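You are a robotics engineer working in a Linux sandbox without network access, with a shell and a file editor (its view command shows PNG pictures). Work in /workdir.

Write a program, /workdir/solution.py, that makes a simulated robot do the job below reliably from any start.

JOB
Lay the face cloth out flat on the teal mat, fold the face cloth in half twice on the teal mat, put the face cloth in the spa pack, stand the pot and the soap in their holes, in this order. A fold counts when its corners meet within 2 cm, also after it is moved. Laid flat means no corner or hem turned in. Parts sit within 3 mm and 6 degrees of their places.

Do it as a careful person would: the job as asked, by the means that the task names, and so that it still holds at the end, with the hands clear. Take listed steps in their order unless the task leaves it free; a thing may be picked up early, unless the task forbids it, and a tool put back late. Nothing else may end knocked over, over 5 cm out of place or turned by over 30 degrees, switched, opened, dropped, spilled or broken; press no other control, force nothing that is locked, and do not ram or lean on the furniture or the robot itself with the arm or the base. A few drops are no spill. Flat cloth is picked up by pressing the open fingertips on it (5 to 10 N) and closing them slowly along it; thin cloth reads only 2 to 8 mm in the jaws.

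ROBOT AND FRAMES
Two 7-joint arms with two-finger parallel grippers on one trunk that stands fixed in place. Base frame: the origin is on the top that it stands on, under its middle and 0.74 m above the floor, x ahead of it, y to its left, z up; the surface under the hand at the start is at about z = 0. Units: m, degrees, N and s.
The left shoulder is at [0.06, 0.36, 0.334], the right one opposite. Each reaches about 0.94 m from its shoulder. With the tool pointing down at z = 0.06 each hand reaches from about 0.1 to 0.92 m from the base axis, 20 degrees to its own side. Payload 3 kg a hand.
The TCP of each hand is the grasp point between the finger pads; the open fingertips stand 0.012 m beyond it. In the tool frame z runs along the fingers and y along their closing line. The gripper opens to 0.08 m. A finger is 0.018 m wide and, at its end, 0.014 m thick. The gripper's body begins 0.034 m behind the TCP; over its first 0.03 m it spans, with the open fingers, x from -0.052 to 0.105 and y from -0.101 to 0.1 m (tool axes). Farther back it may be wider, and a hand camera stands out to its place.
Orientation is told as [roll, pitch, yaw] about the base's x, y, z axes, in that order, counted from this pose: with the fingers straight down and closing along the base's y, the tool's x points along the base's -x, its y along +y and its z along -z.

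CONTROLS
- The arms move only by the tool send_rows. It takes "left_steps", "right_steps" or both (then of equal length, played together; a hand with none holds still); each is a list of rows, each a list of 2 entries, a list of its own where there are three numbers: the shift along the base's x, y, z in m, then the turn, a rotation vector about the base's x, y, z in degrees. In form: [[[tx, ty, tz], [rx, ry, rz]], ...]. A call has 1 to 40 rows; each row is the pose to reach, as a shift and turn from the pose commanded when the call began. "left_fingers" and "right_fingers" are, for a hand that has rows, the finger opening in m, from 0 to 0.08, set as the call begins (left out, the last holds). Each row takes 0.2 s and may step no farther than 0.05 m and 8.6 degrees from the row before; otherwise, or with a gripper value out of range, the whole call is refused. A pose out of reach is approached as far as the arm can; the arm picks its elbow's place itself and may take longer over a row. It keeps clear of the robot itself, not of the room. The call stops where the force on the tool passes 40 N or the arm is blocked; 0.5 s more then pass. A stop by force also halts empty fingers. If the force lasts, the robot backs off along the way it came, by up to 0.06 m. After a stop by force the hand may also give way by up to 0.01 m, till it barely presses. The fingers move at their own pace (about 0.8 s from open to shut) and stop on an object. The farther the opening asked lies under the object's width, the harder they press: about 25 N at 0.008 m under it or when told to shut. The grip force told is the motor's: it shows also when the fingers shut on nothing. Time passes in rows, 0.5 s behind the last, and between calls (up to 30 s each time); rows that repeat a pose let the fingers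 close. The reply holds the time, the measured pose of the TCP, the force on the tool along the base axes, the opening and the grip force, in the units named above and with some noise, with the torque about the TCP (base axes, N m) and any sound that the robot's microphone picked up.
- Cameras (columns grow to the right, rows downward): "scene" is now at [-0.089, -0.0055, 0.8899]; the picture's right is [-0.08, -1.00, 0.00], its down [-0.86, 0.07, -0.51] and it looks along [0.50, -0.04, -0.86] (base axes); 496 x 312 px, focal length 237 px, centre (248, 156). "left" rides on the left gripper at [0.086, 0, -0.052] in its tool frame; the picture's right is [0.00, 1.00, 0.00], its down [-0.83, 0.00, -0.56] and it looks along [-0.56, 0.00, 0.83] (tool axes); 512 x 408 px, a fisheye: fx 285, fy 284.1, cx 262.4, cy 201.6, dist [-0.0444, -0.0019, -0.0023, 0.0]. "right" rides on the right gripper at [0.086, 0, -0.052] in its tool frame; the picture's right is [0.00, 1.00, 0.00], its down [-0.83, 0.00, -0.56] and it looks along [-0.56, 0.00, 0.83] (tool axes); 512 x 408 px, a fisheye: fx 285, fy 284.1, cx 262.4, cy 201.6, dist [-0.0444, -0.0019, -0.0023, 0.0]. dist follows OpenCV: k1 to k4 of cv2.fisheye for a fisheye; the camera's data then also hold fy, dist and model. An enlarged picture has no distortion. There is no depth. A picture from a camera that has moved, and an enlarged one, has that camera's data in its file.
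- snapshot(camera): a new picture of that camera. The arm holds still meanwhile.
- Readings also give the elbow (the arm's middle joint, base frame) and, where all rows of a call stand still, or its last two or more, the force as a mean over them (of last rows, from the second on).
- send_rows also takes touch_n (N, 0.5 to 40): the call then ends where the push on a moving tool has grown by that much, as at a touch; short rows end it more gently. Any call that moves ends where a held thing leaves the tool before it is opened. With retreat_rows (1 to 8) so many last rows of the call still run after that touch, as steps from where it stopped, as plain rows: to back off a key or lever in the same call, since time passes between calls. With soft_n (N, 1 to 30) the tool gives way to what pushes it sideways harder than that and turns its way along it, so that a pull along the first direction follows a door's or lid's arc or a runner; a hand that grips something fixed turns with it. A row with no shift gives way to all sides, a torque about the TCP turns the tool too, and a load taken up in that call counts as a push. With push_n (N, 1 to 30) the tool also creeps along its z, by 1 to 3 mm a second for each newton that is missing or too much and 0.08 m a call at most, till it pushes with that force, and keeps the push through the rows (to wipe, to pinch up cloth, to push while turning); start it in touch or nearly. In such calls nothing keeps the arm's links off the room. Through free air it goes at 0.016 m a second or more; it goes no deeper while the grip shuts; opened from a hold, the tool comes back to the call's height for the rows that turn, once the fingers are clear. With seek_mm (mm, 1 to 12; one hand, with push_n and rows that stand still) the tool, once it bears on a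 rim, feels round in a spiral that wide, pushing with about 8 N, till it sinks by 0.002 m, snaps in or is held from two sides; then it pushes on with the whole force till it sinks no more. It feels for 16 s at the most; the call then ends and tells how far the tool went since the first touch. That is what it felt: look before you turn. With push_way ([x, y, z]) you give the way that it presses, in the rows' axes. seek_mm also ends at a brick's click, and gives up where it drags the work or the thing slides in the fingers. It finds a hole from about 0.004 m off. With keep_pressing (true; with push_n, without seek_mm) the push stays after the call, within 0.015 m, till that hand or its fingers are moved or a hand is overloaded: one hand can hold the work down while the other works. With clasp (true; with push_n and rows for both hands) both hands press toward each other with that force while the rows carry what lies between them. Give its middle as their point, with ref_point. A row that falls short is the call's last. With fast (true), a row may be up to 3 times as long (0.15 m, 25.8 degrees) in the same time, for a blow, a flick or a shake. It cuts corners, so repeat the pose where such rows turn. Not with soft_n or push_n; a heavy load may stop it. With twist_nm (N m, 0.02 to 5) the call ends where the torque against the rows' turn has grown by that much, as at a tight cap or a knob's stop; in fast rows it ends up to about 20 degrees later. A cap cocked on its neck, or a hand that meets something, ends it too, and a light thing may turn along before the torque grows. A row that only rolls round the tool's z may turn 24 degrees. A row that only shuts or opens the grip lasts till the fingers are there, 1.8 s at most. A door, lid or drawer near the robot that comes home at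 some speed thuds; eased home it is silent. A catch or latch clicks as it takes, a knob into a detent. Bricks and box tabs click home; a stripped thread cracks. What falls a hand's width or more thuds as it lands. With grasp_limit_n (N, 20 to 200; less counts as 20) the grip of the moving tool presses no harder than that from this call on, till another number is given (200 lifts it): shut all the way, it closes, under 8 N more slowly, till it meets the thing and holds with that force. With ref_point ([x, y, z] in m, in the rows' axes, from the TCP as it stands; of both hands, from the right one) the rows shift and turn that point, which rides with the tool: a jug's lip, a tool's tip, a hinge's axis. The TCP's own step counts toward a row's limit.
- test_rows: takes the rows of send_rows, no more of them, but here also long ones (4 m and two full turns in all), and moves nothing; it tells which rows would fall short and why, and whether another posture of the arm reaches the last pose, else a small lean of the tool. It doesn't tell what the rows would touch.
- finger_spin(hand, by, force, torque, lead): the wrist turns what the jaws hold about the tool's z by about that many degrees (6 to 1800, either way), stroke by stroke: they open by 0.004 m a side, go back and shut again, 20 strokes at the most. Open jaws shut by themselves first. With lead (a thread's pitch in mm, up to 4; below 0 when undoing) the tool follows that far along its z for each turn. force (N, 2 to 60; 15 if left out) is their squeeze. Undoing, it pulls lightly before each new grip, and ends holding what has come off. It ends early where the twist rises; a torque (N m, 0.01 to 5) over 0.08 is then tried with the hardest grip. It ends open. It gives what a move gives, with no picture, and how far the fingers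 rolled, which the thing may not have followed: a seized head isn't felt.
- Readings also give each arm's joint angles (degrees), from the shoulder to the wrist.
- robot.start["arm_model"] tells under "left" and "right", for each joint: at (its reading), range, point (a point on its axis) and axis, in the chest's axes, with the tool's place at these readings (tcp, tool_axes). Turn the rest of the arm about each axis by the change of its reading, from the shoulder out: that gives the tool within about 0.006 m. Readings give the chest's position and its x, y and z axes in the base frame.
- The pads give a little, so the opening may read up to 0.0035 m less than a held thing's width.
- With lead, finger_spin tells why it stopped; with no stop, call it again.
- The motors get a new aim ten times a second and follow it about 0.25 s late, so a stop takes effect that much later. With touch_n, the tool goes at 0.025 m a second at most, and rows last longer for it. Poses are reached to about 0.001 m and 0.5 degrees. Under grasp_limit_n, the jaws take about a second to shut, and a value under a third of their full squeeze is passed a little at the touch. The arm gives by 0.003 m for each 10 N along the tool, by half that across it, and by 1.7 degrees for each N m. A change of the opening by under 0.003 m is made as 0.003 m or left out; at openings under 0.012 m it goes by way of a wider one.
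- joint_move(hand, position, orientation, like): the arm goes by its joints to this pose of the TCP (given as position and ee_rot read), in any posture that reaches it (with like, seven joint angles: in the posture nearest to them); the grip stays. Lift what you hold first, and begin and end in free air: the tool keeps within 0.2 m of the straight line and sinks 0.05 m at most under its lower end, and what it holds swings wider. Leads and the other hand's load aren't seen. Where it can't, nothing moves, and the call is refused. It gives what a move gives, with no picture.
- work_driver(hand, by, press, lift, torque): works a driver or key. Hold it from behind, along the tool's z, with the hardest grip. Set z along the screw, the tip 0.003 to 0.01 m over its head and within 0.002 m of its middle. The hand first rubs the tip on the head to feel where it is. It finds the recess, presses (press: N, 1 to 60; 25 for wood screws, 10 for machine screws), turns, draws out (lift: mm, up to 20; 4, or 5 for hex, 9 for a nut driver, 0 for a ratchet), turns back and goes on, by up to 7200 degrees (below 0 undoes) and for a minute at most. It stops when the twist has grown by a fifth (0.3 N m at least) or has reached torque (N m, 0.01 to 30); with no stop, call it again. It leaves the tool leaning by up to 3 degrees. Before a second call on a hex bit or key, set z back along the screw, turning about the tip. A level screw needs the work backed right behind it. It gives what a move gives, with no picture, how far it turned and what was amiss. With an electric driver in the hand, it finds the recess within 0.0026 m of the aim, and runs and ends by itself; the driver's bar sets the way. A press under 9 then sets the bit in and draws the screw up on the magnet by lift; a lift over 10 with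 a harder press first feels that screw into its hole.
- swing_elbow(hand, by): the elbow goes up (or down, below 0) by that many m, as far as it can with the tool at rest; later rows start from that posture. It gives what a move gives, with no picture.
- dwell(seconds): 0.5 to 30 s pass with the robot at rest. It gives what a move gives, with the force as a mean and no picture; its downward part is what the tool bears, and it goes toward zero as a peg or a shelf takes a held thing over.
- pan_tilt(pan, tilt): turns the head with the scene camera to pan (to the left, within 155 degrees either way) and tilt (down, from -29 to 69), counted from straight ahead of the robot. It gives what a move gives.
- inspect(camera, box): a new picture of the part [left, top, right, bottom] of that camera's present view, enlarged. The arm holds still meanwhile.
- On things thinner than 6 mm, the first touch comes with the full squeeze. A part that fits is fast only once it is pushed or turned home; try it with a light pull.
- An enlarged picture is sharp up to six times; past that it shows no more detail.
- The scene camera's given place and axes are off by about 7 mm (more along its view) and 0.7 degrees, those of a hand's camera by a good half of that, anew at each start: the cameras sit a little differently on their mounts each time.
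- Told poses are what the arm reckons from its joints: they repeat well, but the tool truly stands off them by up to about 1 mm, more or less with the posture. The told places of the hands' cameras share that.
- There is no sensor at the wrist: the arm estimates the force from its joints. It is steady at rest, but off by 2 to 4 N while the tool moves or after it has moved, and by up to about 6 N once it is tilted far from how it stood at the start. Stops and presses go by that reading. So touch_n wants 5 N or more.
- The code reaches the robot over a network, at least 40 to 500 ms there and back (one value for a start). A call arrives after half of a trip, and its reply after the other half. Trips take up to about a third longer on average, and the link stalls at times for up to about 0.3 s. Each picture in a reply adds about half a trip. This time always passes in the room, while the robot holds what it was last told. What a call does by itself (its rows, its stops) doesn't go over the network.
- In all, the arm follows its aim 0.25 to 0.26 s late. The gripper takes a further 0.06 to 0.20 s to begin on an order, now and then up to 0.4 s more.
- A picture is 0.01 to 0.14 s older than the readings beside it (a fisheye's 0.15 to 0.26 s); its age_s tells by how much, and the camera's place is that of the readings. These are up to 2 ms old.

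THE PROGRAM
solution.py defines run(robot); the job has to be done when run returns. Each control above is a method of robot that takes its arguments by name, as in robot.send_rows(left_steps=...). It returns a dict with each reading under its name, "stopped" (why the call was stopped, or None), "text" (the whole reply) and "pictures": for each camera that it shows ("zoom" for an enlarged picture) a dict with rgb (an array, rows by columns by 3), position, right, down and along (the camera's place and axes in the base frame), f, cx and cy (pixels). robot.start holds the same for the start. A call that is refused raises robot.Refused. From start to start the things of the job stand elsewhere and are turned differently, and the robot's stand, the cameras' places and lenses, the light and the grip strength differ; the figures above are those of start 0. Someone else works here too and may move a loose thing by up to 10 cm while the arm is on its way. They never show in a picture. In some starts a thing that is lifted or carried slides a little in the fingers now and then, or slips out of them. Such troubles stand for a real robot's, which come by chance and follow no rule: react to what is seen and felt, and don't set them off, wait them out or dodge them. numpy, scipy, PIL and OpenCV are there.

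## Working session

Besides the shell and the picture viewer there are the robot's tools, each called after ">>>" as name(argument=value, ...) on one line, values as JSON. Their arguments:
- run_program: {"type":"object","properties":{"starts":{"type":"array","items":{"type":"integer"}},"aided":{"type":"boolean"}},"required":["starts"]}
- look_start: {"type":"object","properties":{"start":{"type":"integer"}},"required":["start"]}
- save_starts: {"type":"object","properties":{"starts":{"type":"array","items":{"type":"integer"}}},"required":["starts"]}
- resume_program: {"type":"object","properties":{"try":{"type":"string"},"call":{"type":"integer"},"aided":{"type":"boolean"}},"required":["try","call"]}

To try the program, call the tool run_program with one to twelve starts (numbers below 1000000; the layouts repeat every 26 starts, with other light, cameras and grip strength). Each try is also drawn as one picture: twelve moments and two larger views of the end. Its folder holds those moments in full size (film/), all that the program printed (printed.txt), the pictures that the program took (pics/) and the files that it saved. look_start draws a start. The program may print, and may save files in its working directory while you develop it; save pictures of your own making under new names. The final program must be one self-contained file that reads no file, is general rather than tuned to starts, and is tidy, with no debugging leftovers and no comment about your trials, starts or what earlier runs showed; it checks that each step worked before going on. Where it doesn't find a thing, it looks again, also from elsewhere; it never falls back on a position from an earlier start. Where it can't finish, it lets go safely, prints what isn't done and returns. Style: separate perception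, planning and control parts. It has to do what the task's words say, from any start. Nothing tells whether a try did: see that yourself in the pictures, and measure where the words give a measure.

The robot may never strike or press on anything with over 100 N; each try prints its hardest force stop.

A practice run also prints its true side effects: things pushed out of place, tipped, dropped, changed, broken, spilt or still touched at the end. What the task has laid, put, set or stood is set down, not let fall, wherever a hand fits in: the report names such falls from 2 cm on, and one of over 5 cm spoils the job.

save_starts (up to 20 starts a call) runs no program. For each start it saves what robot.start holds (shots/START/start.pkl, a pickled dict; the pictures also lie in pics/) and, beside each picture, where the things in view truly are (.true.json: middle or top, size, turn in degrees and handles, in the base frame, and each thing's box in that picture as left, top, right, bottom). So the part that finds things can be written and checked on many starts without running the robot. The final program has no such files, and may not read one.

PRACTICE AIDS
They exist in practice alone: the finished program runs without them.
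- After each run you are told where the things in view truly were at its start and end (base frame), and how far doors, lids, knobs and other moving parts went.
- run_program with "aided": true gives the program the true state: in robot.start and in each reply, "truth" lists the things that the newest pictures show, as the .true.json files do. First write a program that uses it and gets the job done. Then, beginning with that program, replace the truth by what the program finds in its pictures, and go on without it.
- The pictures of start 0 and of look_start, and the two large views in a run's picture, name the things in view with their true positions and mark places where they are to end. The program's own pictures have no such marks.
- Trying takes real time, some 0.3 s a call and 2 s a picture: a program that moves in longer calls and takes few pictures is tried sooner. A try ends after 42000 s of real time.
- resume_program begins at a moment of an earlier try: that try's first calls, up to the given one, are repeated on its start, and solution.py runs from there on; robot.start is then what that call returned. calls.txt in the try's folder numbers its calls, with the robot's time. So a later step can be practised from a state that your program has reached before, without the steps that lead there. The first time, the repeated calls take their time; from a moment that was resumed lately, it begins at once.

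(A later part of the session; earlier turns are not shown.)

```bash
cd /workdir && wc -l src/parts/* && cat src/parts/e_arms.py
```

```text
   160 src/parts/a_head.py
   402 src/parts/b_see.py
   224 src/parts/c_cloth.py
   406 src/parts/d_plan.py
   362 src/parts/e_arms.py
   524 src/parts/f_job.py
   140 src/parts/z_dev.py
  2218 total


# ======================================================================================
# Control
# ======================================================================================

class Arms:
    """The robot, led by paths."""

    def __init__(self, robot):
        self.robot, self.state = robot, dict(robot.start)
        self.cameras = {name: Camera() for name in ('scene', *HANDS)}
        self.at_rest = True
        self.shut = dict.fromkeys(HANDS, False)

    def call(self, control, **arguments):
        try:
            reply = getattr(self.robot, control)(**arguments)
        except self.robot.Refused as refusal:
            raise Setback(f'{control} was refused: {refusal}') from refusal
        self.state.update(reply)
        return reply

    def pose(self, hand):
        position, (roll, pitch, yaw) = np.array(self.state[f'{hand}_position']), self.state[f'{hand}_ee_rot']
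        return np.array([*position, natural_yaw(hand, position[:2], yaw), pitch, roll])

    def where(self, hands):
        return {hand: self.pose(hand) for hand in hands}

    def width(self, hand):
        return self.state[f'{hand}_width']

    def holds(self, hand):
        return self.shut[hand] and self.width(hand) > 0.0018

    def look(self, camera):
        """A picture, taken once the arms have come to rest."""
        if not self.at_rest:
            self.call('dwell', seconds=0.5)
            self.at_rest = True
        picture = self.call('snapshot', camera=camera)['pictures'][camera]
        return View(picture, self.cameras[camera], orientation(self.pose(camera)) if camera in HANDS else None)

    def enlarge(self, hand, view, points):
        """A sharper picture of the part of the hand's present view that shows the points."""
        pixels = np.clip(view.project(points), 0, np.array(view.rgb.shape[1::-1]) - 1).astype(int)
        box = [*pixels.min(0).tolist(), *pixels.max(0).tolist()]
        return View(self.call('inspect', camera=hand, box=box)['pictures']['zoom'], view.camera, view.wrist)

    def fill_in(self, path, step, turn):
        path = [{hand: np.array([*each[:3], natural_yaw(hand, each[:2], each[3]), *each[4:]])
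                 for hand, each in waypoint.items()} for waypoint in path]
        return interpolate([self.where(path[0]), *path], step, turn)

    def can_follow(self, path):
        rows = as_rows(self.fill_in(path, 0.15, 40)[:40], self.where(path[0]))
        return 'fall short' not in self.call('test_rows', **rows)['text']

    def first_in_reach(self, paths):
        return next(filter(self.can_follow, paths), None)

    def send(self, waypoints, opening=None, **options):
        """One call's worth of waypoints; tells whether the call ended early, at a touch that was asked for."""
        rows = as_rows(waypoints, self.where(waypoints[0]))
        fingers = {} if opening is None else {f'{hand}_fingers': float(opening) for hand in waypoints[0]}
        self.at_rest = False
        reason = self.call('send_rows', **rows, **fingers, **options)['stopped']
        if opening is not None:
            self.shut.update(dict.fromkeys(waypoints[0], opening == 0))
        if reason and ('left the tool' in reason or not {'touch_n', 'seek_mm'} & set(options)):
            raise Setback(reason)
        return bool(reason)

    def move(self, path, step=0.04, opening=None, **options):
        """Follow the path, closely where it ends near the table; tells whether a touch ended the move."""
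        waypoints = self.fill_in(path, step, 8)
        for first in range(0, len(waypoints), 40):
            batch = waypoints[first:first + 40]
            if self.send(batch, None if first else opening, **options):
                return True
            for hand, goal in batch[-1].items():
                if length((self.pose(hand) - goal)[:3]) > (0.012 if goal[2] < 0.14 else 0.04):
                    raise Setback('a pose is out of reach')
        return False

    def stay(self, hands, rows=1, opening=None, **options):
        return self.send([self.where(hands)] * rows, opening, **options)

    def route(self, goal):
        return [at_least(self.where(goal), SAFE_HEIGHT), at_least(goal, SAFE_HEIGHT), goal]

    def carry(self, path, step=0.04):
        """Follow the path with something in every hand that moves."""
        self.move(path, step)
        if not all(map(self.holds, path[0])):
            raise Setback('the fingers lost their hold')

    def unwind(self, hand):
        """Park the hand with the arm in a posture like its first one. Such a move must begin in free air."""
        for waypoint in ways_up(hand, self.where(HANDS)):
            with suppress(Setback):
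                self.move([waypoint])
                break
        if self.pose(hand)[2] < SAFE_HEIGHT - 0.005:
            raise Setback(f'the {hand} hand does not come up from the table')
        x, y, z, yaw, pitch, roll = PARKED[hand].tolist()
        self.at_rest = False
        self.call('joint_move', hand=hand, position=[x, y, z], orientation=[roll, pitch, yaw],
                  like=list(self.robot.start[f'{hand}_joint angles']))

    def travel(self, goal, opening=None):
        """Go there by way of a safe height; an arm that gets stuck sets out again from a better posture."""
        try:
            self.move(self.route(goal), 0.045, opening)
        except Setback:
            for hand in goal:
                self.unwind(hand)
            self.move(self.route(goal), 0.045, opening)

    def park(self, hands=HANDS):
        away = {hand: PARKED[hand] for hand in hands if length((self.pose(hand) - PARKED[hand])[:3]) > 0.02}
        if away:
            self.travel(away)

    def make_way_for(self, hands):
        self.park([hand for hand in HANDS if hand not in hands])

    def visit(self, hand, goal, opening=None):
        """One hand goes there, with the other one out of its way."""
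        self.make_way_for([hand])
        self.travel({hand: goal}, opening)

    def feel_down(self, hands, floor, step=0.003):
        """Go straight down till the hands touch something or reach the floor; tells whether they touched."""
        return self.move([at_height(self.where(hands), floor)], step, touch_n=6)

    def shift(self, hands, by, step=0.02, opening=None):
        self.move([{hand: each + (*by, 0, 0, 0) for hand, each in self.where(hands).items()}], step, opening)

    def rise(self, hands, by):
        self.shift(hands, (0, 0, by))

    def gather(self, hands, push):
        """Press the open fingertips on the cloth below and close them along it."""
        self.feel_down(hands, FINGERTIP + 0.003, 0.01)
        for _ in range(4):
            before = self.where(hands)
            self.stay(hands, 3, push_n=push)
            if all(before[hand][2] - self.pose(hand)[2] < 0.004 for hand in hands):
                break
        if any(self.pose(hand)[2] > FINGERTIP + 0.031 for hand in hands):
            raise Setback('something hard is under the fingers')
        self.stay(hands, 1, 0, push_n=push)
        stalled = [hand for hand in hands if self.state[f'{hand}_grip_force'] < 12]
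        if stalled:
            self.rise(stalled, 0.002)
            self.stay(stalled, 2, 0)

    def pinch(self, grip, opening, push=8, least=0.0025, inward=None):
        """Pinch up that much cloth. Given a point to move towards, a hand that misses tries again, wider."""
        self.travel(at_height(grip, 0.065), opening)
        hands = list(grip)
        for retries in range(0 if inward is None else 2, -1, -1):
            self.gather(hands, push)
            hands = [hand for hand in hands if self.width(hand) < least]
            if not hands:
                return
            self.stay(hands, 1, opening)
            self.rise(hands, 0.025)
            if retries:
                opening += 0.012
                self.move([{hand: each + (*direction(inward - each[:2]) * 0.011, 0, 0, 0, 0)
                            for hand, each in self.where(hands).items()}], opening=opening)
        self.stay(list(grip), 1, opening)
        raise Setback('the fingers caught too little of the cloth')

    def unpinch(self, hand, opening, shift, push=7):
        """Press the held cloth down and spread it again with the opening fingers, moving on by the shift."""
        self.stay([hand], 1, push_n=push)
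        here = self.pose(hand)
        self.send(solo(hand, *[here + (*shift * share, 0, 0, 0, 0) for share in (0, 0.33, 0.67, 1, 1)]), opening, push_n=push)
        self.rise([hand], 0.04)


class Lookout:
    """Takes the cameras to where they can find and measure things."""

    def __init__(self, arms):
        self.arms = arms
        self.mat = None
        self.last_seen = {}

    def view_from(self, hand, goal):
        """A view from that pose, or from as near to it as the arm gets."""
        with suppress(Setback):
            self.arms.visit(hand, within_reach(hand, goal))
        return self.arms.look(hand)

    def wide_views(self):
        """Views of the table from one place after another."""
        yield self.arms.look('scene')
        self.arms.park()
        yield self.arms.look('scene')
        for hand, places in (('left', ((0.42, 0.30), (0.52, 0.50), (0.50, 0.0))), ('right', ((0.42, -0.33),))):
            for place in places:
                yield self.view_from(hand, overhead(np.array(place), 0.33, 0))

    def locate(self, name, spot, measure):
        """Measure the thing where it was last seen, else wherever a wide view spots it."""
        for guess in itertools.chain([self.last_seen.get(name)], map(spot, self.wide_views())):
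            found = None if guess is None else measure(guess)
            if found is not None:
                self.last_seen[name] = found
                return found
        raise Setback(f'the {name} is nowhere to be seen')

    def above(self, point, z=0.25, beyond=0.0):
        """A view from above the point, or from beyond it, so that the fingers hide less of what lies there."""
        hand, yaw = ('left', 0) if point[1] > self.mat.centre[1] - 0.15 else ('right', 90)
        return self.view_from(hand, overhead(point + unit(yaw) * beyond, z, yaw))

    def both_above(self, point, yaw=90, pitch=0):
        with suppress(Setback):
            self.arms.travel({hand: pose(point + Y * side * 0.145, 0.29, -side * yaw, pitch)
                              for hand, side in zip(HANDS, (1, -1))})
        return [self.arms.look(hand) for hand in HANDS]

    def survey(self):
        """Find the mat, and by its edges how the hands' cameras sit."""
        def measure(mat):
            views = self.both_above(mat.centre + X * 0.06, 0, 15)
            views += self.both_above(mat.centre, 90) + self.both_above(mat.centre, 170)
            return calibrate(views, mat)

        self.mat = self.locate('mat', find_mat, measure)

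    @staticmethod
    def home_in(guess, look, spot):
        """Look at the guess till what is spotted lies there; gives its frame, or None, and the last view."""
        for _ in range(3):
            view = look(guess.centre)
            found = spot(view, guess.centre)
            if found is None or length(found.centre - guess.centre) < 0.04:
                return found, view
            guess = found
        return None, view

    def pack(self):
        def measure(guess):
            pack, view = self.home_in(guess, self.above, lambda view, _: find_pack(view))
            return pack and fit_pack(view, pack)

        return self.locate('pack', find_pack, measure)

    def tray(self):
        """The tray's frame, and the cloth's outline if it lies in there. From afar, the cloth marks the tray."""
        cloth = None

        def spot(view):
            outline = find_cloth([view], TRAY_RIM / 2)
            return outline and outline.box

        def measure(guess):
            nonlocal cloth
            tray, view = self.home_in(guess, self.above, find_tray)
            cloth = tray and cloth_in_tray(view, tray)
            return tray

        return self.locate('tray', spot, measure), cloth

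    def cloth(self, near):
        """The cloth's outline, and the views that it comes from."""
        def sightings():
            views = self.both_above(near)
            seen = find_cloth(views, LAYER)
            if seen and length(seen.box.centre - near) < 0.15:
                yield seen, views
            for seen in filter(None, (find_cloth([view], 3 * LAYER) for view in self.wide_views())):
                yield seen, [self.above(seen.box.centre, 0.3, 0.06)]

        for seen, views in sightings():
            outline = find_cloth(views, LAYER - 0.001, Grid.around(seen.box.centre, 0.26, 0.001))
            if outline:
                return outline, views
        raise Setback('the cloth is nowhere to be seen')

    def strip(self, guess):
        """The cloth folded once."""
        outline, views = self.cloth(guess.centre)
        return Stack.seen(views, replace(guess, centre=outline.box.centre), 2)

    def square(self, guess):
        """The cloth folded twice, from straight above."""
        for _ in range(3):
            self.arms.visit('left', overhead(guess.centre + X * 0.01, 0.19, -170, 20))
            square = Stack.seen([self.arms.look('left')], guess, 4)
            if length(square.frame.centre - guess.centre) < 0.04:
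                return square
            guess = square.frame
        raise Setback('the folded cloth is not where it was left')

    def corners(self, square, side):
        """The square's corners on that side, seen from above and then from outside."""
        frame, tip, outward, views = square.frame, square.tip(side), np.array([1, side]), []
        hand, yaw = ('left', -90) if frame.world(tip)[1] > -0.06 else ('right', 90)
        patch = raised(frame.world(tip - outward * 0.02 + box_corners((0.08, 0.08))), square.top / 2)
        for lean in ((0, 0), (0.06, 0.06), (0.085, -0.02), (-0.02, 0.085)):
            self.arms.visit(hand, overhead(frame.world(tip + outward * (np.array(lean) - 0.005)), 0.15, yaw, 20))
            views.append(self.arms.enlarge(hand, self.arms.look(hand), patch))
        return Corners(square, side, views)

    def close_up(self, point, yaw):
        self.arms.visit('left', overhead(point, SAFE_HEIGHT, yaw))
        return self.arms.look('left')

    def hole(self, pack, part):
        """The pack's frame as it best tells the part's hole."""
        view = self.close_up(pack.world(part.hole), seating_yaw(pack, part))
        return fit_hole(view, pack, part) or pack

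    def from_beside(self, point, offset, z):
        """A view of the point from that far beyond it and to its left, as the arm reaches out."""
        frames = {hand: Frame(point, heading(point - SHOULDER[hand])) for hand in HANDS}
        hand = 'left' if length(frames['left'].world(offset) - SHOULDER['left']) > 0.19 else 'right'
        return self.view_from(hand, overhead(frames[hand].world(offset), z, frames[hand].yaw))

    def part(self, part):
        """Where the part stands upright on the table."""
        def spot(view, _=None):
            return spot_part(view, part, part.height)

        def measure(guess):
            guess, view = self.home_in(guess, lambda point: self.from_beside(point, (0, -0.06), 0.15), spot)
            if guess is None:
                return None
            frame, share = fit_part([view, self.from_beside(guess.centre, (0, 0.06), 0.15)], part, guess, lift=True)
            return replace(frame, z=0.0) if share > 0.45 else None

        return self.locate(part.name, spot, measure)

    def lie(self, part):
        """How the part lies, from three slanting views."""
        def look(point):
            return [self.from_beside(point, offset, 0.11) for offset in ((0, 0.11), (-0.08, 0), (0, -0.11))]

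        def spot(views, _):
            spots = [frame.centre for frame in (spot_part(view, part, part.height) for view in views) if frame]
            return Frame(np.median(spots, 0)) if spots else None

        def measure(guess):
            guess, views = self.home_in(guess, look, spot)
            return guess and fit_lie(views, part, guess.centre)

        return self.locate(part.name, lambda view: spot_part(view, part, part.height), measure)

    def held(self, hand, part):
        """Where the part sits in the hand, from the grasp point, along and across the jaws."""
        x, y, z, yaw = self.arms.pose(hand)[:4]
        jaws = Frame(np.array([x, y]), yaw)
        frame, share = fit_part([self.arms.look(hand)], part, Frame(jaws.centre, yaw + 90, z - GRIP_HEIGHT), True)
        return jaws.local(frame.centre) if share > 0.5 else None
```

```bash
cd /workdir && cat src/parts/a_head.py && cat src/parts/d_plan.py
```

```text
"""Lay the face cloth flat, fold it twice, put it in the spa pack, then stand the pot and the soap in it."""
import itertools
from contextlib import suppress
from dataclasses import dataclass, field, replace
from functools import cached_property

import cv2
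import numpy as np
from scipy.ndimage import gaussian_filter1d, gaussian_gradient_magnitude, map_coordinates, maximum_filter1d
from scipy.optimize import differential_evolution, least_squares
from scipy.spatial.transform import Rotation

# Sizes of the things, in metres. The first of two lengths runs along the thing's heading.
MAT = 0.39
CLOTH = 0.30
LAYER = 0.006
TRAY, TRAY_RIM = (0.19, 0.21), 0.04
PACK, PACK_RIM = (0.286, 0.212), 0.035
BAY, BAY_FLOOR = (-0.038, 0.0), 0.004
INSERT_TOP, HOLE_FLOOR = 0.022, 0.008
LID = 0.009
FOLD_TOLERANCE = 0.02

HANDS = ('left', 'right')
SHOULDER = {'left': np.array([0.06, 0.36]), 'right': np.array([0.06, -0.36])}
WORKSPACE = ((0.12, 0.74), (-0.62, 0.72))


class Setback(Exception):
    """A step did not come off."""


# ======================================================================================
# Plane geometry
# ======================================================================================

def unit(degrees):
    return np.array([np.cos(np.radians(degrees)), np.sin(np.radians(degrees))])


def heading(vector):
    return float(np.degrees(np.arctan2(vector[1], vector[0])))


def length(vector):
    return float(np.linalg.norm(vector))


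def direction(vector):
    return np.asarray(vector, float) / max(length(vector), 1e-9)


def left_of(vector):
    return np.array([-vector[1], vector[0]])


def nearest_turn(angle, target, period=360):
    """The angle, changed by whole periods to lie nearest to the target."""
    return target + (angle - target + period / 2) % period - period / 2


def raised(points, z):
    points = np.asarray(points, float)
    return np.concatenate([points, np.broadcast_to(z, points.shape[:-1])[..., None]], -1)


@dataclass(frozen=True)
class Frame:
    """Where a thing stands, how it is turned, and the height of its foot."""
    centre: np.ndarray
    yaw: float = 0.0
    z: float = 0.0

    @property
    def axes(self):
        return np.array([unit(self.yaw), unit(self.yaw + 90)])

    def world(self, local):
        return self.centre + np.asarray(local, float) @ self.axes

    def local(self, world):
        return (np.asarray(world, float) - self.centre) @ self.axes.T

    def covers(self, point, size):
        return bool((np.abs(self.local(point)) < np.asarray(size) / 2).all())


def outermost(points, degrees):
    return points[np.argmax(points @ unit(degrees))]


def clearance(point, obstacles):
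    return float(np.linalg.norm(obstacles - point, axis=1).min())


def box_corners(size):
    return np.array([(1, 1), (-1, 1), (-1, -1), (1, -1)]) * np.asarray(size) / 2


def box_outline(size, at=(0, 0), margin=0.003, step=0.003):
    """Points along the sides of a rectangle, and their outward normals."""
    points, normals = [], []
    corners = box_corners(size) + at
    for a, b in zip(corners, np.roll(corners, -1, 0)):
        along = np.arange(margin, length(b - a) - margin + 1e-9, step)
        points += [a + direction(b - a) * s for s in along]
        normals += [-left_of(direction(b - a))] * len(along)
    return np.array(points), np.array(normals)


def round_outline(diameter, at=(0, 0)):
    normals = np.array([unit(angle) for angle in range(0, 360, 6)])
    return normals * diameter / 2 + at, normals


def enclosing_box(points):
    """The smallest rectangle round the points, as a frame along its longer side, and its size."""
    centre, size, angle = cv2.minAreaRect(np.asarray(points, np.float32) * 1000)
    if size[0] < size[1]:
        size, angle = size[::-1], angle + 90
    return Frame(np.array(centre) / 1000, angle), np.array(size) / 1000


@dataclass(frozen=True)
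class Part:
    """A thing that is to stand in a hole of the pack. The jaw line, from the pack's heading, has room there."""
    name: str
    colour: str
    size: tuple
    height: float
    hole: tuple
    hole_size: tuple
    jaw_line: float

    @property
    def is_round(self):
        return self.size[0] == self.size[1]

    def outline(self):
        return round_outline(self.size[0]) if self.is_round else box_outline(self.size, step=0.002)

    def surface(self, step=0.004):
        """Evenly spread points all over the part, told from its middle, and their normals."""
        ring, outward = (each[::2] for each in self.outline())
        face = Grid.around(np.zeros(2), 12.5 * step, step).xy.reshape(-1, 2)
        face = face[(face @ outward.T < (ring * outward).sum(1)).all(1)]
        levels = np.linspace(step - self.height, self.height - step, round(self.height / step)) / 2
        points = [raised(ring, z) for z in levels] + [raised(face, sign * self.height / 2) for sign in (1, -1)]
        normals = [raised(outward, 0)] * len(levels) + [raised(0 * face, sign) for sign in (1, -1)]
        return np.vstack(points), np.vstack(normals)

    def hole_outline(self):
        if self.is_round:
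            return round_outline(self.hole_size[0], self.hole)
        return box_outline(self.hole_size, self.hole, step=0.002)


POT = Part('pot', 'blue', (0.035, 0.035), 0.032, (0.1033, -0.0516), (0.039, 0.039), 90)
SOAP = Part('soap', 'yellow', (0.033, 0.085), 0.027, (0.1033, 0.036), (0.037, 0.089), 0)



# ======================================================================================
# Planning. A pose is (x, y, z, yaw, pitch, roll); a waypoint maps hands to poses; a path lists waypoints.
# ======================================================================================

SAFE_HEIGHT = 0.10
FINGERTIP = 0.012
GRIP_HEIGHT = 0.0275
CARRY_HEIGHT = 0.046
BODY_EDGE = (0.034, -0.052)
X, Y = np.eye(2)


def pose(xy, z, yaw, pitch=0.0, roll=0.0):
    return np.array([*xy, z, yaw, pitch, roll])


PARKED = {'left': pose((0.44, 0.62), 0.29, 0), 'right': pose((0.56, -0.48), 0.29, 20)}


def solo(hand, *poses):
    return [{hand: each} for each in poses]


def at_height(waypoint, z):
    return {hand: np.array([*each[:2], z, *each[3:]]) for hand, each in waypoint.items()}


def at_least(waypoint, z):
    return {hand: np.array([*each[:2], max(each[2], z), *each[3:]]) for hand, each in waypoint.items()}


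def natural_yaw(hand, xy, yaw, period=360):
    """The yaw, changed by whole periods to lie nearest to the middle of the wrist's range at that place."""
    return nearest_turn(yaw, heading(xy - SHOULDER[hand]) + (-45 if hand == 'left' else 45), period)


def abreast(middle, gap, z, line=90.0, lean=0.0):
    """Both hands side by side on a line, closing across it, with their cameras outward."""
    half = unit(line) * gap / 2
    return {'left': pose(middle + half, z, line - 180, roll=lean), 'right': pose(middle - half, z, line, roll=-lean)}


def overhead(point, z, yaw, pitch=25):
    """The pose that puts the hand's camera above the point."""
    return pose(point + unit(yaw) * (unit(pitch) @ (0.086, -0.052)), z, yaw, pitch)


def within_reach(hand, goal):
    """The pose, drawn towards the shoulder as far as the length of the arm needs."""
    wrist = goal[:3] + orientation(goal).apply((0, 0, 0.207)) - raised(SHOULDER[hand], 0.334)
    excess = length(wrist[:2]) - 0.075 - np.sqrt(0.70 ** 2 - wrist[2] ** 2)
    return goal - (*direction(wrist[:2]) * max(excess, 0), 0, 0, 0, 0)


def ways_up(hand, here, z=0.2):
    """Waypoints that take the hand into free air: straight up, slanting towards its own side, or with the other hand."""
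    straight = at_least(here, z)[hand]
    aside = direction((PARKED[hand] - straight)[:2]) * 0.4 * (straight - here[hand])[2]
    return [*solo(hand, straight, straight + (*aside, 0, 0, 0, 0)), at_least(here, z)]


def interpolate(path, step, turn):
    """The path's waypoints after the first, filled in so that no hand steps or turns by more than that."""
    dense = []
    for a, b in zip(path, path[1:]):
        count = max(max(length((b[h] - a[h])[:3]) / step, np.abs(b[h] - a[h])[3:].sum() / turn) for h in a)
        count = int(np.ceil(count - 0.01))
        dense += [{h: a[h] + (b[h] - a[h]) * (i + 1) / count for h in a} for i in range(count)]
    return dense or path[-1:]


def orientation(each):
    return Rotation.from_euler('xyz', each[:2:-1], degrees=True)


def as_rows(waypoints, start):
    """The waypoints as the robot takes them: shifts and turns from the start."""
    return {f'{hand}_steps': [[(way[hand] - first)[:3].tolist(),
                               (orientation(way[hand]) * orientation(first).inv()).as_rotvec(degrees=True).tolist()]
                              for way in waypoints] for hand, first in start.items()}


# ---- the tray ----

def clearing_shift(tray, site):
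    """A push, nearly square to the tray's left wall, that leaves the cloth room round the site."""
    way = unit(np.clip(-73, tray.yaw - 198, tray.yaw - 162))
    rim = tray.world(box_outline(TRAY)[0]) - site + X * 0.02
    pushes = np.arange(0, 0.2, 0.002)
    return way * next((push for push in pushes if (np.abs(rim + way * push) > (0.21, 0.192)).any(1).all()), 0.2)


def shove_path(tray, shift):
    """Open fingers, flat against the tray's left wall from outside or from inside, move it by the shift."""
    out = tray.axes[0] * -np.sign(shift @ tray.axes[0])
    touch, shift = tray.world((TRAY[0] / 2 - 0.002, 0)) + out * 0.011, shift - out * 0.004
    return solo('left', *[pose(xy, 0.028, tray.yaw - 180)
                          for xy in (touch + out * 0.018, touch, touch + shift, touch + shift + out * 0.015)])


def tray_grip(tray, outline, side):
    """The spot on the cloth's corner in the tray's left near (side 1) or left far (side -1) angle."""
    points = np.minimum(tray.local(outline.points) * (1, side), np.array(TRAY) / 2)
    corner = points[np.argmax(points.sum(1))]
    return tray.world(np.minimum(corner - (0.022, 0.018), (0.046, 0.083)) * (1, side))


def aside_of(grip, other):
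    """Where the left hand takes its corner, to make room for the right hand at the other one."""
    way = left_of(direction(other - SHOULDER['right']))
    return grip + way * max(0.06, 0.19 - (grip - SHOULDER['right']) @ way)


# ---- laying the cloth out ----

@dataclass
class Hold:
    """Two spots at which to take the cloth, near the ends of what is taken for a hem."""
    left: np.ndarray
    right: np.ndarray
    inward: np.ndarray
    is_hem: bool

    @property
    def waypoint(self):
        span = self.left - self.right
        return abreast((self.left + self.right) / 2, length(span), 0, nearest_turn(heading(span), 90))

    @property
    def laying_way(self):
        """1 if the held hem is to end at the mat's far side, -1 at its near side."""
        return np.sign(self.inward @ left_of(self.left - self.right))


def spot_on_cloth(outline, ideal, jaw_line, opening, walls):
    """The spot nearest to the ideal one at which both fingertips stand on the cloth, clear of the walls."""
    jaws = Frame(np.zeros(2), heading(jaw_line))
    tips, fingers = jaws.world(box_corners((opening, 0.018))), np.outer((1, 0, -1), jaws.axes[0]) * (opening / 2 + 0.007)

    def has_room(spot):
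        return all(clearance(spot + finger, walls) > 0.022 for finger in fingers)

    for spot in sorted(Grid.around(ideal, 0.05, 0.002).xy.reshape(-1, 2), key=lambda spot: length(spot - ideal)):
        if all(outline.depth(spot + tip) > 0.001 for tip in tips) and has_room(spot):
            return spot
    return ideal if has_room(ideal) else None


def holds(outline, opening, walls, avoid, jitter):
    """Ways to take the cloth by two corners, those most like the ends of one hem first."""
    rated = []
    for a, b in itertools.permutations(outline.corners, 2):
        span = b.point - a.point
        inward = left_of(direction(span))
        if not 0.19 < length(span) < 0.37 or (outline.box.centre - a.point) @ inward < 0:
            continue
        flaw = (abs(a.angle - 88) + abs(b.angle - 88)) / 25 + abs(length(span) - CLOTH) / 0.02
        flaw += min(outline.bulge(a, b) / 0.015, 3)
        cost = flaw + 2 * abs(direction(span)[0]) + jitter()
        cost += 1.5 * sum(length(corner.point - spot) < 0.06 for corner in (a, b) for spot in avoid)
        rated.append((cost, flaw, a.point, b.point, inward))
    for _, flaw, a, b, inward in sorted(rated, key=lambda entry: entry[0]):
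        along, inset = direction(b - a) * 0.016, inward * (0.003 + opening / 2)
        spots = [spot_on_cloth(outline, ideal, inward, opening, walls) for ideal in (a + along + inset, b - along + inset)]
        if all(spot is not None for spot in spots) and length(spots[0] - spots[1]) > 0.185:
            yield Hold(*sorted(spots, key=heading, reverse=True), inward, flaw < 2)


def has_stalled(areas):
    """Whether the last few lays, by the share of the cloth that showed before each, have brought no gain."""
    back = 3 if areas[-1] < 0.6 else 5
    return len(areas) >= back and areas[-1] < min(areas[-back] + 0.04, 0.85)


def lifting_path(hold, site):
    """Peel the cloth up by its held hem till it hangs at the side of the mat where the laying begins."""
    span, middle = hold.left - hold.right, (hold.left + hold.right) / 2
    line = nearest_turn(heading(span), 90)
    return [abreast(middle, length(span), 0.06, line), abreast(middle + hold.inward * 0.15, length(span), 0.25, line),
            abreast(site - X * hold.laying_way * 0.2, length(span), 0.33)]


def laying_path(site, way, gap, inset, release):
    """Draw the hanging cloth over the mat, lowering it, so that it comes to lie round the site."""
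    end = site + X * way * (CLOTH / 2 - inset - 0.012 - (release - 0.05) / 2)
    return [abreast(end - X * way * back, gap, z)
            for back, z in ((0.31, 0.33), (0.30, 0.29), (0.05, release + 0.013), (0, release))]


def loose_spots(outline, opening, walls, jitter):
    """Spots at which one hand may take the cloth, far corners first, each with its jaw line."""
    middle = outline.box.centre
    tips = sorted((corner.point for corner in outline.corners), key=lambda point: -point[0] - jitter())
    ideals = [(tip + direction(middle - tip) * (0.015 + opening / 2), direction(middle - tip)) for tip in tips]
    for ideal, jaw_line in ideals + [(middle, X), (middle, Y)]:
        spot = spot_on_cloth(outline, ideal, jaw_line, opening, walls)
        if spot is not None:
            yield spot, jaw_line


def draping_path(hand, start, site):
    """Let the cloth hang from one hand and draw it out on the mat."""
    yaw = natural_yaw(hand, site, start[3], 180)
    stations = (((start[:2] + site) / 2, 0.42), (site + X * 0.15, 0.45), (site + X * 0.15, 0.34), (site - X * 0.13, 0.05))
    poses = [pose(start[:2], max(start[2], 0.26), start[3]), *(pose(xy, z, yaw) for xy, z in stations)]
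    return solo(hand, *[within_reach(hand, each) for each in poses])


# ---- folding and stowing it ----

def square_frame(corners):
    sides = np.roll(corners, -1, 0) - corners
    return Frame(corners.mean(0), np.mean([nearest_turn(heading(side), 0, 90) for side in sides]))


def folding_order(outline, corners):
    """The frame that points to where the hems are to meet, and the side at which the strip is then turned over.

    The corner between the two bulging hems reaches farthest. It is to end on top, where the hand can draw it back.
    """
    frame, bow = square_frame(corners), warp(outline, corners)
    if bow @ frame.axes[0] > 0:
        frame = replace(frame, yaw=frame.yaw + 180)
    return frame, 1 if bow @ frame.axes[1] > 0 else -1


def first_fold(outline, corners, frame, site):
    """Lift the cloth by the middles of its side hems and lay it down double, with its hems trailing.

    The lower layer goes round the outside of the bend, so the grips and the hands' lean give it a little more.
    """
    local, trail, spots = frame.local(corners), np.sign(frame.axes[0] @ X), []
    for side in (trail, -trail):
        middle = frame.world(local[local[:, 1] * side > 0].mean(0) + (0.0035, -side * 0.018))
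        out = frame.axes[1] * side
        spots.append(middle - out * max(0.012 - outline.reach(middle, out), 0))
    grip, gap = Hold(*spots, X, True).waypoint, length(spots[0] - spots[1])
    stations = ((0.23, 0.173, 38), (0.192, 0.148, 38), (0.07, 0.078, 38), (0.03, 0.041, 0), (0, 0.026, 0))
    hung, *lay = [abreast(site + X * (trail * (behind - 0.085) - 0.025), gap, z, lean=trail * lean)
                  for behind, z, lean in stations]
    return grip, [at_height(grip, 0.10), at_height(grip, 0.17), hung], lay


def second_fold(strip, side, opening):
    """Take both layers at that end of the strip and turn them over onto its other end."""
    inset = 0.0045 + opening / 2
    start = strip.frame.world(strip.tip(side) - (0.06, side * inset))
    end = strip.frame.world(strip.tip(-side) + (-0.0535, side * (inset + opening / 2 + 0.021)))
    arc = ((0, 0), (0.03, 0.04), (0.25, 0.09), (0.5, 0.11), (0.75, 0.095), (0.95, 0.06), (1, 0.045))
    yaw = nearest_turn(strip.frame.yaw, 0, 180)
    grip, *path = solo('left', *[pose(start + (end - start) * share, z, yaw) for share, z in arc])
    return grip, path


def smoothing_path(square, side):
    """Open fingers stroke the turned half towards its end, which may have curled back."""
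    yaw = nearest_turn(square.frame.yaw + 90, -90, 180)
    start, end = (square.frame.world(square.tip(-side) + (-0.04, side * back)) for back in (0.10, 0.01))
    return solo('left', pose(start, 0.07, yaw), pose(start, 0.036, yaw), pose(end, 0.036, yaw), pose(end, 0.075, yaw))


def stowing_grip(square, side):
    """Take all layers beside the second crease, which is on that side, and peel them off the mat."""
    frame = square.frame
    start, yaw = frame.world((0.02, side * (square.extent(1, side, 0) - 0.038))), frame.yaw - 90 * (1 + side)
    stations = ((0, 0), (0.01, 0.06), (0.06, 0.12), (0.06, 0.175))
    grip, *peel = solo('left', *[pose(start - frame.axes[1] * side * back, z, yaw) for back, z in stations])
    return grip, peel


def bay_frame(pack):
    return Frame(pack.world(BAY), nearest_turn(pack.yaw, 0, 90))


def stowing_path(bay, side):
    """Draw the hanging cloth in over the bay's far wall; the lean lets its top layer out."""
    stations = ((0.155, 0.175, 0), (0.155, 0.128, 0), (0.125, 0.125, 25), (0.094, 0.11, 25), (0.049, 0.085, 25),
                (0.005, 0.068, 25), (-0.02, 0.056, 25), (-0.025, 0.04, 0), (-0.027, 0.033, 0))
    return solo('left', *[pose(bay.world((x, side * 0.01)), z, bay.yaw - 90, roll=-lean) for x, z, lean in stations])


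# ---- the pot and the soap ----

def seating_yaw(pack, part):
    return natural_yaw('left', pack.world(part.hole), pack.yaw + part.jaw_line - 90, 180)


def jaw_room(centre, yaw, opening, obstacles):
    """How far the line between the middles of the open fingers stays from the obstacles."""
    reach = unit(yaw + 90) * (opening / 2 + 0.007)
    return min(clearance(centre + reach * share, obstacles) for share in np.linspace(-1, 1, 9))


def grasping_yaws(hand, part, frame, obstacles, opening, liked):
    """The two yaws at which the fingers fit best round the part, the one that points outward first."""
    def merit(yaw):
        return min(jaw_room(frame.centre, yaw, opening, obstacles), 0.024) - abs(yaw - liked) * 1e-5

    yaw = max(liked + np.arange(-90, 90, 10), key=merit) if part.is_round else frame.yaw - 90
    yaw = nearest_turn(yaw, heading(frame.centre - SHOULDER[hand]), 180)
    return yaw, yaw + 180


def grasping_path(hand, frame, yaw):
    """The close look from above, the last look on the way down, and the grasp."""
    return solo(hand, overhead(frame.centre, frame.z + SAFE_HEIGHT, yaw), pose(frame.centre, frame.z + 0.06, yaw),
                pose(frame.centre, frame.z + GRIP_HEIGHT, yaw))


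def carrying_path(hand, places, first_yaw, yaw, grip_height=GRIP_HEIGHT):
    yaws = [first_yaw] + [yaw] * (len(places) - 1)
    return solo(hand, *[pose(xy, CARRY_HEIGHT + grip_height, yaw) for xy, yaw in zip(places, yaws)])


@dataclass
class Righting:
    """A grip on a part that lies askew, and the pitch of the hand that would right it."""
    lie: Lie
    grip: np.ndarray
    opening: float
    wanted: float

    @property
    def points(self):
        """The part's surface as told from the grasp point: along the jaws, across them, and up."""
        surface = self.lie.surface
        return raised(Frame(self.grip[:2], self.grip[3]).local(surface[:, :2]), surface[:, 2] - self.grip[2])

    @property
    def bites(self):
        """Whether the fingers reach down to where the part is widest."""
        lane = self.points[np.abs(self.points[:, 0]) < 0.009]
        reached = lane[lane[:, 2] > 0.004 - FINGERTIP]
        return len(reached) > 0 and np.ptp(reached[:, 1]) > 0.75 * np.ptp(lane[:, 1])

    def grip_height(self, pitch):
        """How high the grasp point stands over the part's lowest point once the hand has pitched that far."""
        return float(np.max(self.points[:, ::2] @ unit(pitch - 90)))

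    @property
    def pitch(self):
        """As much of the wanted pitch as leaves the gripper's body clear of the table. The part tips the rest."""
        pitches = np.arange(min(self.wanted, 88), 0, -2)
        return next((pitch for pitch in pitches if self.grip_height(pitch) + unit(pitch) @ BODY_EDGE > 0.006), 0.0)

    def turning_path(self, hand, place, yaw):
        pitches = np.linspace(0, self.pitch, 4)
        return solo(hand, *[pose(place, self.grip_height(pitch) + 0.014, yaw, pitch) for pitch in pitches])


def righting_at(lie, upward, yaw, walls):
    """The grip at that yaw for turning that axis upright. Where a wall is in the way, the fingers stay above it."""
    ahead, across = Frame(lie.centre, yaw).axes
    wanted = nearest_turn(heading((upward[2], -upward[:2] @ ahead)), 20) if abs(upward[:2] @ across) < 0.65 else 0.0
    opening, spot = np.ptp(lie.surface[:, :2] @ across) + 0.01, lie.middle + (0, 0, 0.004)
    if wanted > 60 and not lie.part.is_round:
        spot += lie.axes[1] * np.sign(lie.axes[1] @ raised(-ahead, 1)) * 0.026
    over_rim = PACK_RIM + FINGERTIP + 0.002
    for shift, lowest in ((0, 0), (1, 0), (-1, 0), (2, 0), (-2, 0), (0, over_rim), (3, 0), (-3, 0)):
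        xy = spot[:2] + across * shift * 0.0025
        righting = Righting(lie, pose(xy, max(spot[2], lowest), yaw), opening, wanted)
        if (lowest or jaw_room(xy, yaw, opening, walls) > 0.0115) and righting.bites:
            return righting
    return None


def rightings(lie, walls):
    """Ways to take a part that lies askew, the best first. A box on its side or back is first stood on its end."""
    across, along, up = lie.axes
    if lie.part.is_round:
        upward, yaws = up, heading(up) + np.arange(0, 360, 90 if abs(up[2]) < 0.94 else 20)
    else:
        on_side = abs(across[2]) > 0.72
        upward = along * np.sign(along[2]) if on_side or up[2] < -0.5 else up
        yaws = heading(up if on_side else across) + np.array([90, 270])
    return sorted(filter(None, (righting_at(lie, upward, yaw, walls) for yaw in yaws)),
                  key=lambda each: 2000 * (each.opening + each.grip[2]) - np.clip(each.wanted, -90, 90))


def nudging_path(lie, pack, walls):
    """Shut fingertips on top of the part rock it into its hole, or draw it away from the robot or the pack's wall."""
    start, pitch, away = lie.centre, 0, lie.centre - SHOULDER['left']
    if pack.covers(start, PACK):
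        start, way = lie.top[:2], direction(lie.axes[2, :2])
        shifts = 0.002 * np.array([0, 1, 2, 3, 3, 2, 1, 0, -1, -2, -3, -3])
    elif length(away) < 0.28:
        way, pitch, shifts = direction(away), 40, np.arange(0, 0.30 - length(away), 0.005)
    else:
        way = direction(start - min(walls, key=lambda point: length(point - start)))
        shifts = np.linspace(0, 0.035, 8)
    yaw = natural_yaw('left', start, heading(way), 180)
    return [pose(start + way * shift, lie.top[2] + FINGERTIP, yaw, pitch) for shift in shifts]


def way_to_hole(pack, part, start):
    """Places on the way to the part's hole that keep it from passing over the cloth or the other hole."""
    side = np.sign(pack.local(start)[1]) * 0.165
    if pack.covers(start, PACK):
        detour = []
    elif side * part.hole[1] > 0:
        detour = [(part.hole[0], side)]
    else:
        detour = [(0.185, side), (0.185, part.hole[1])]
    return [start, *pack.world([*detour, part.hole])]
```

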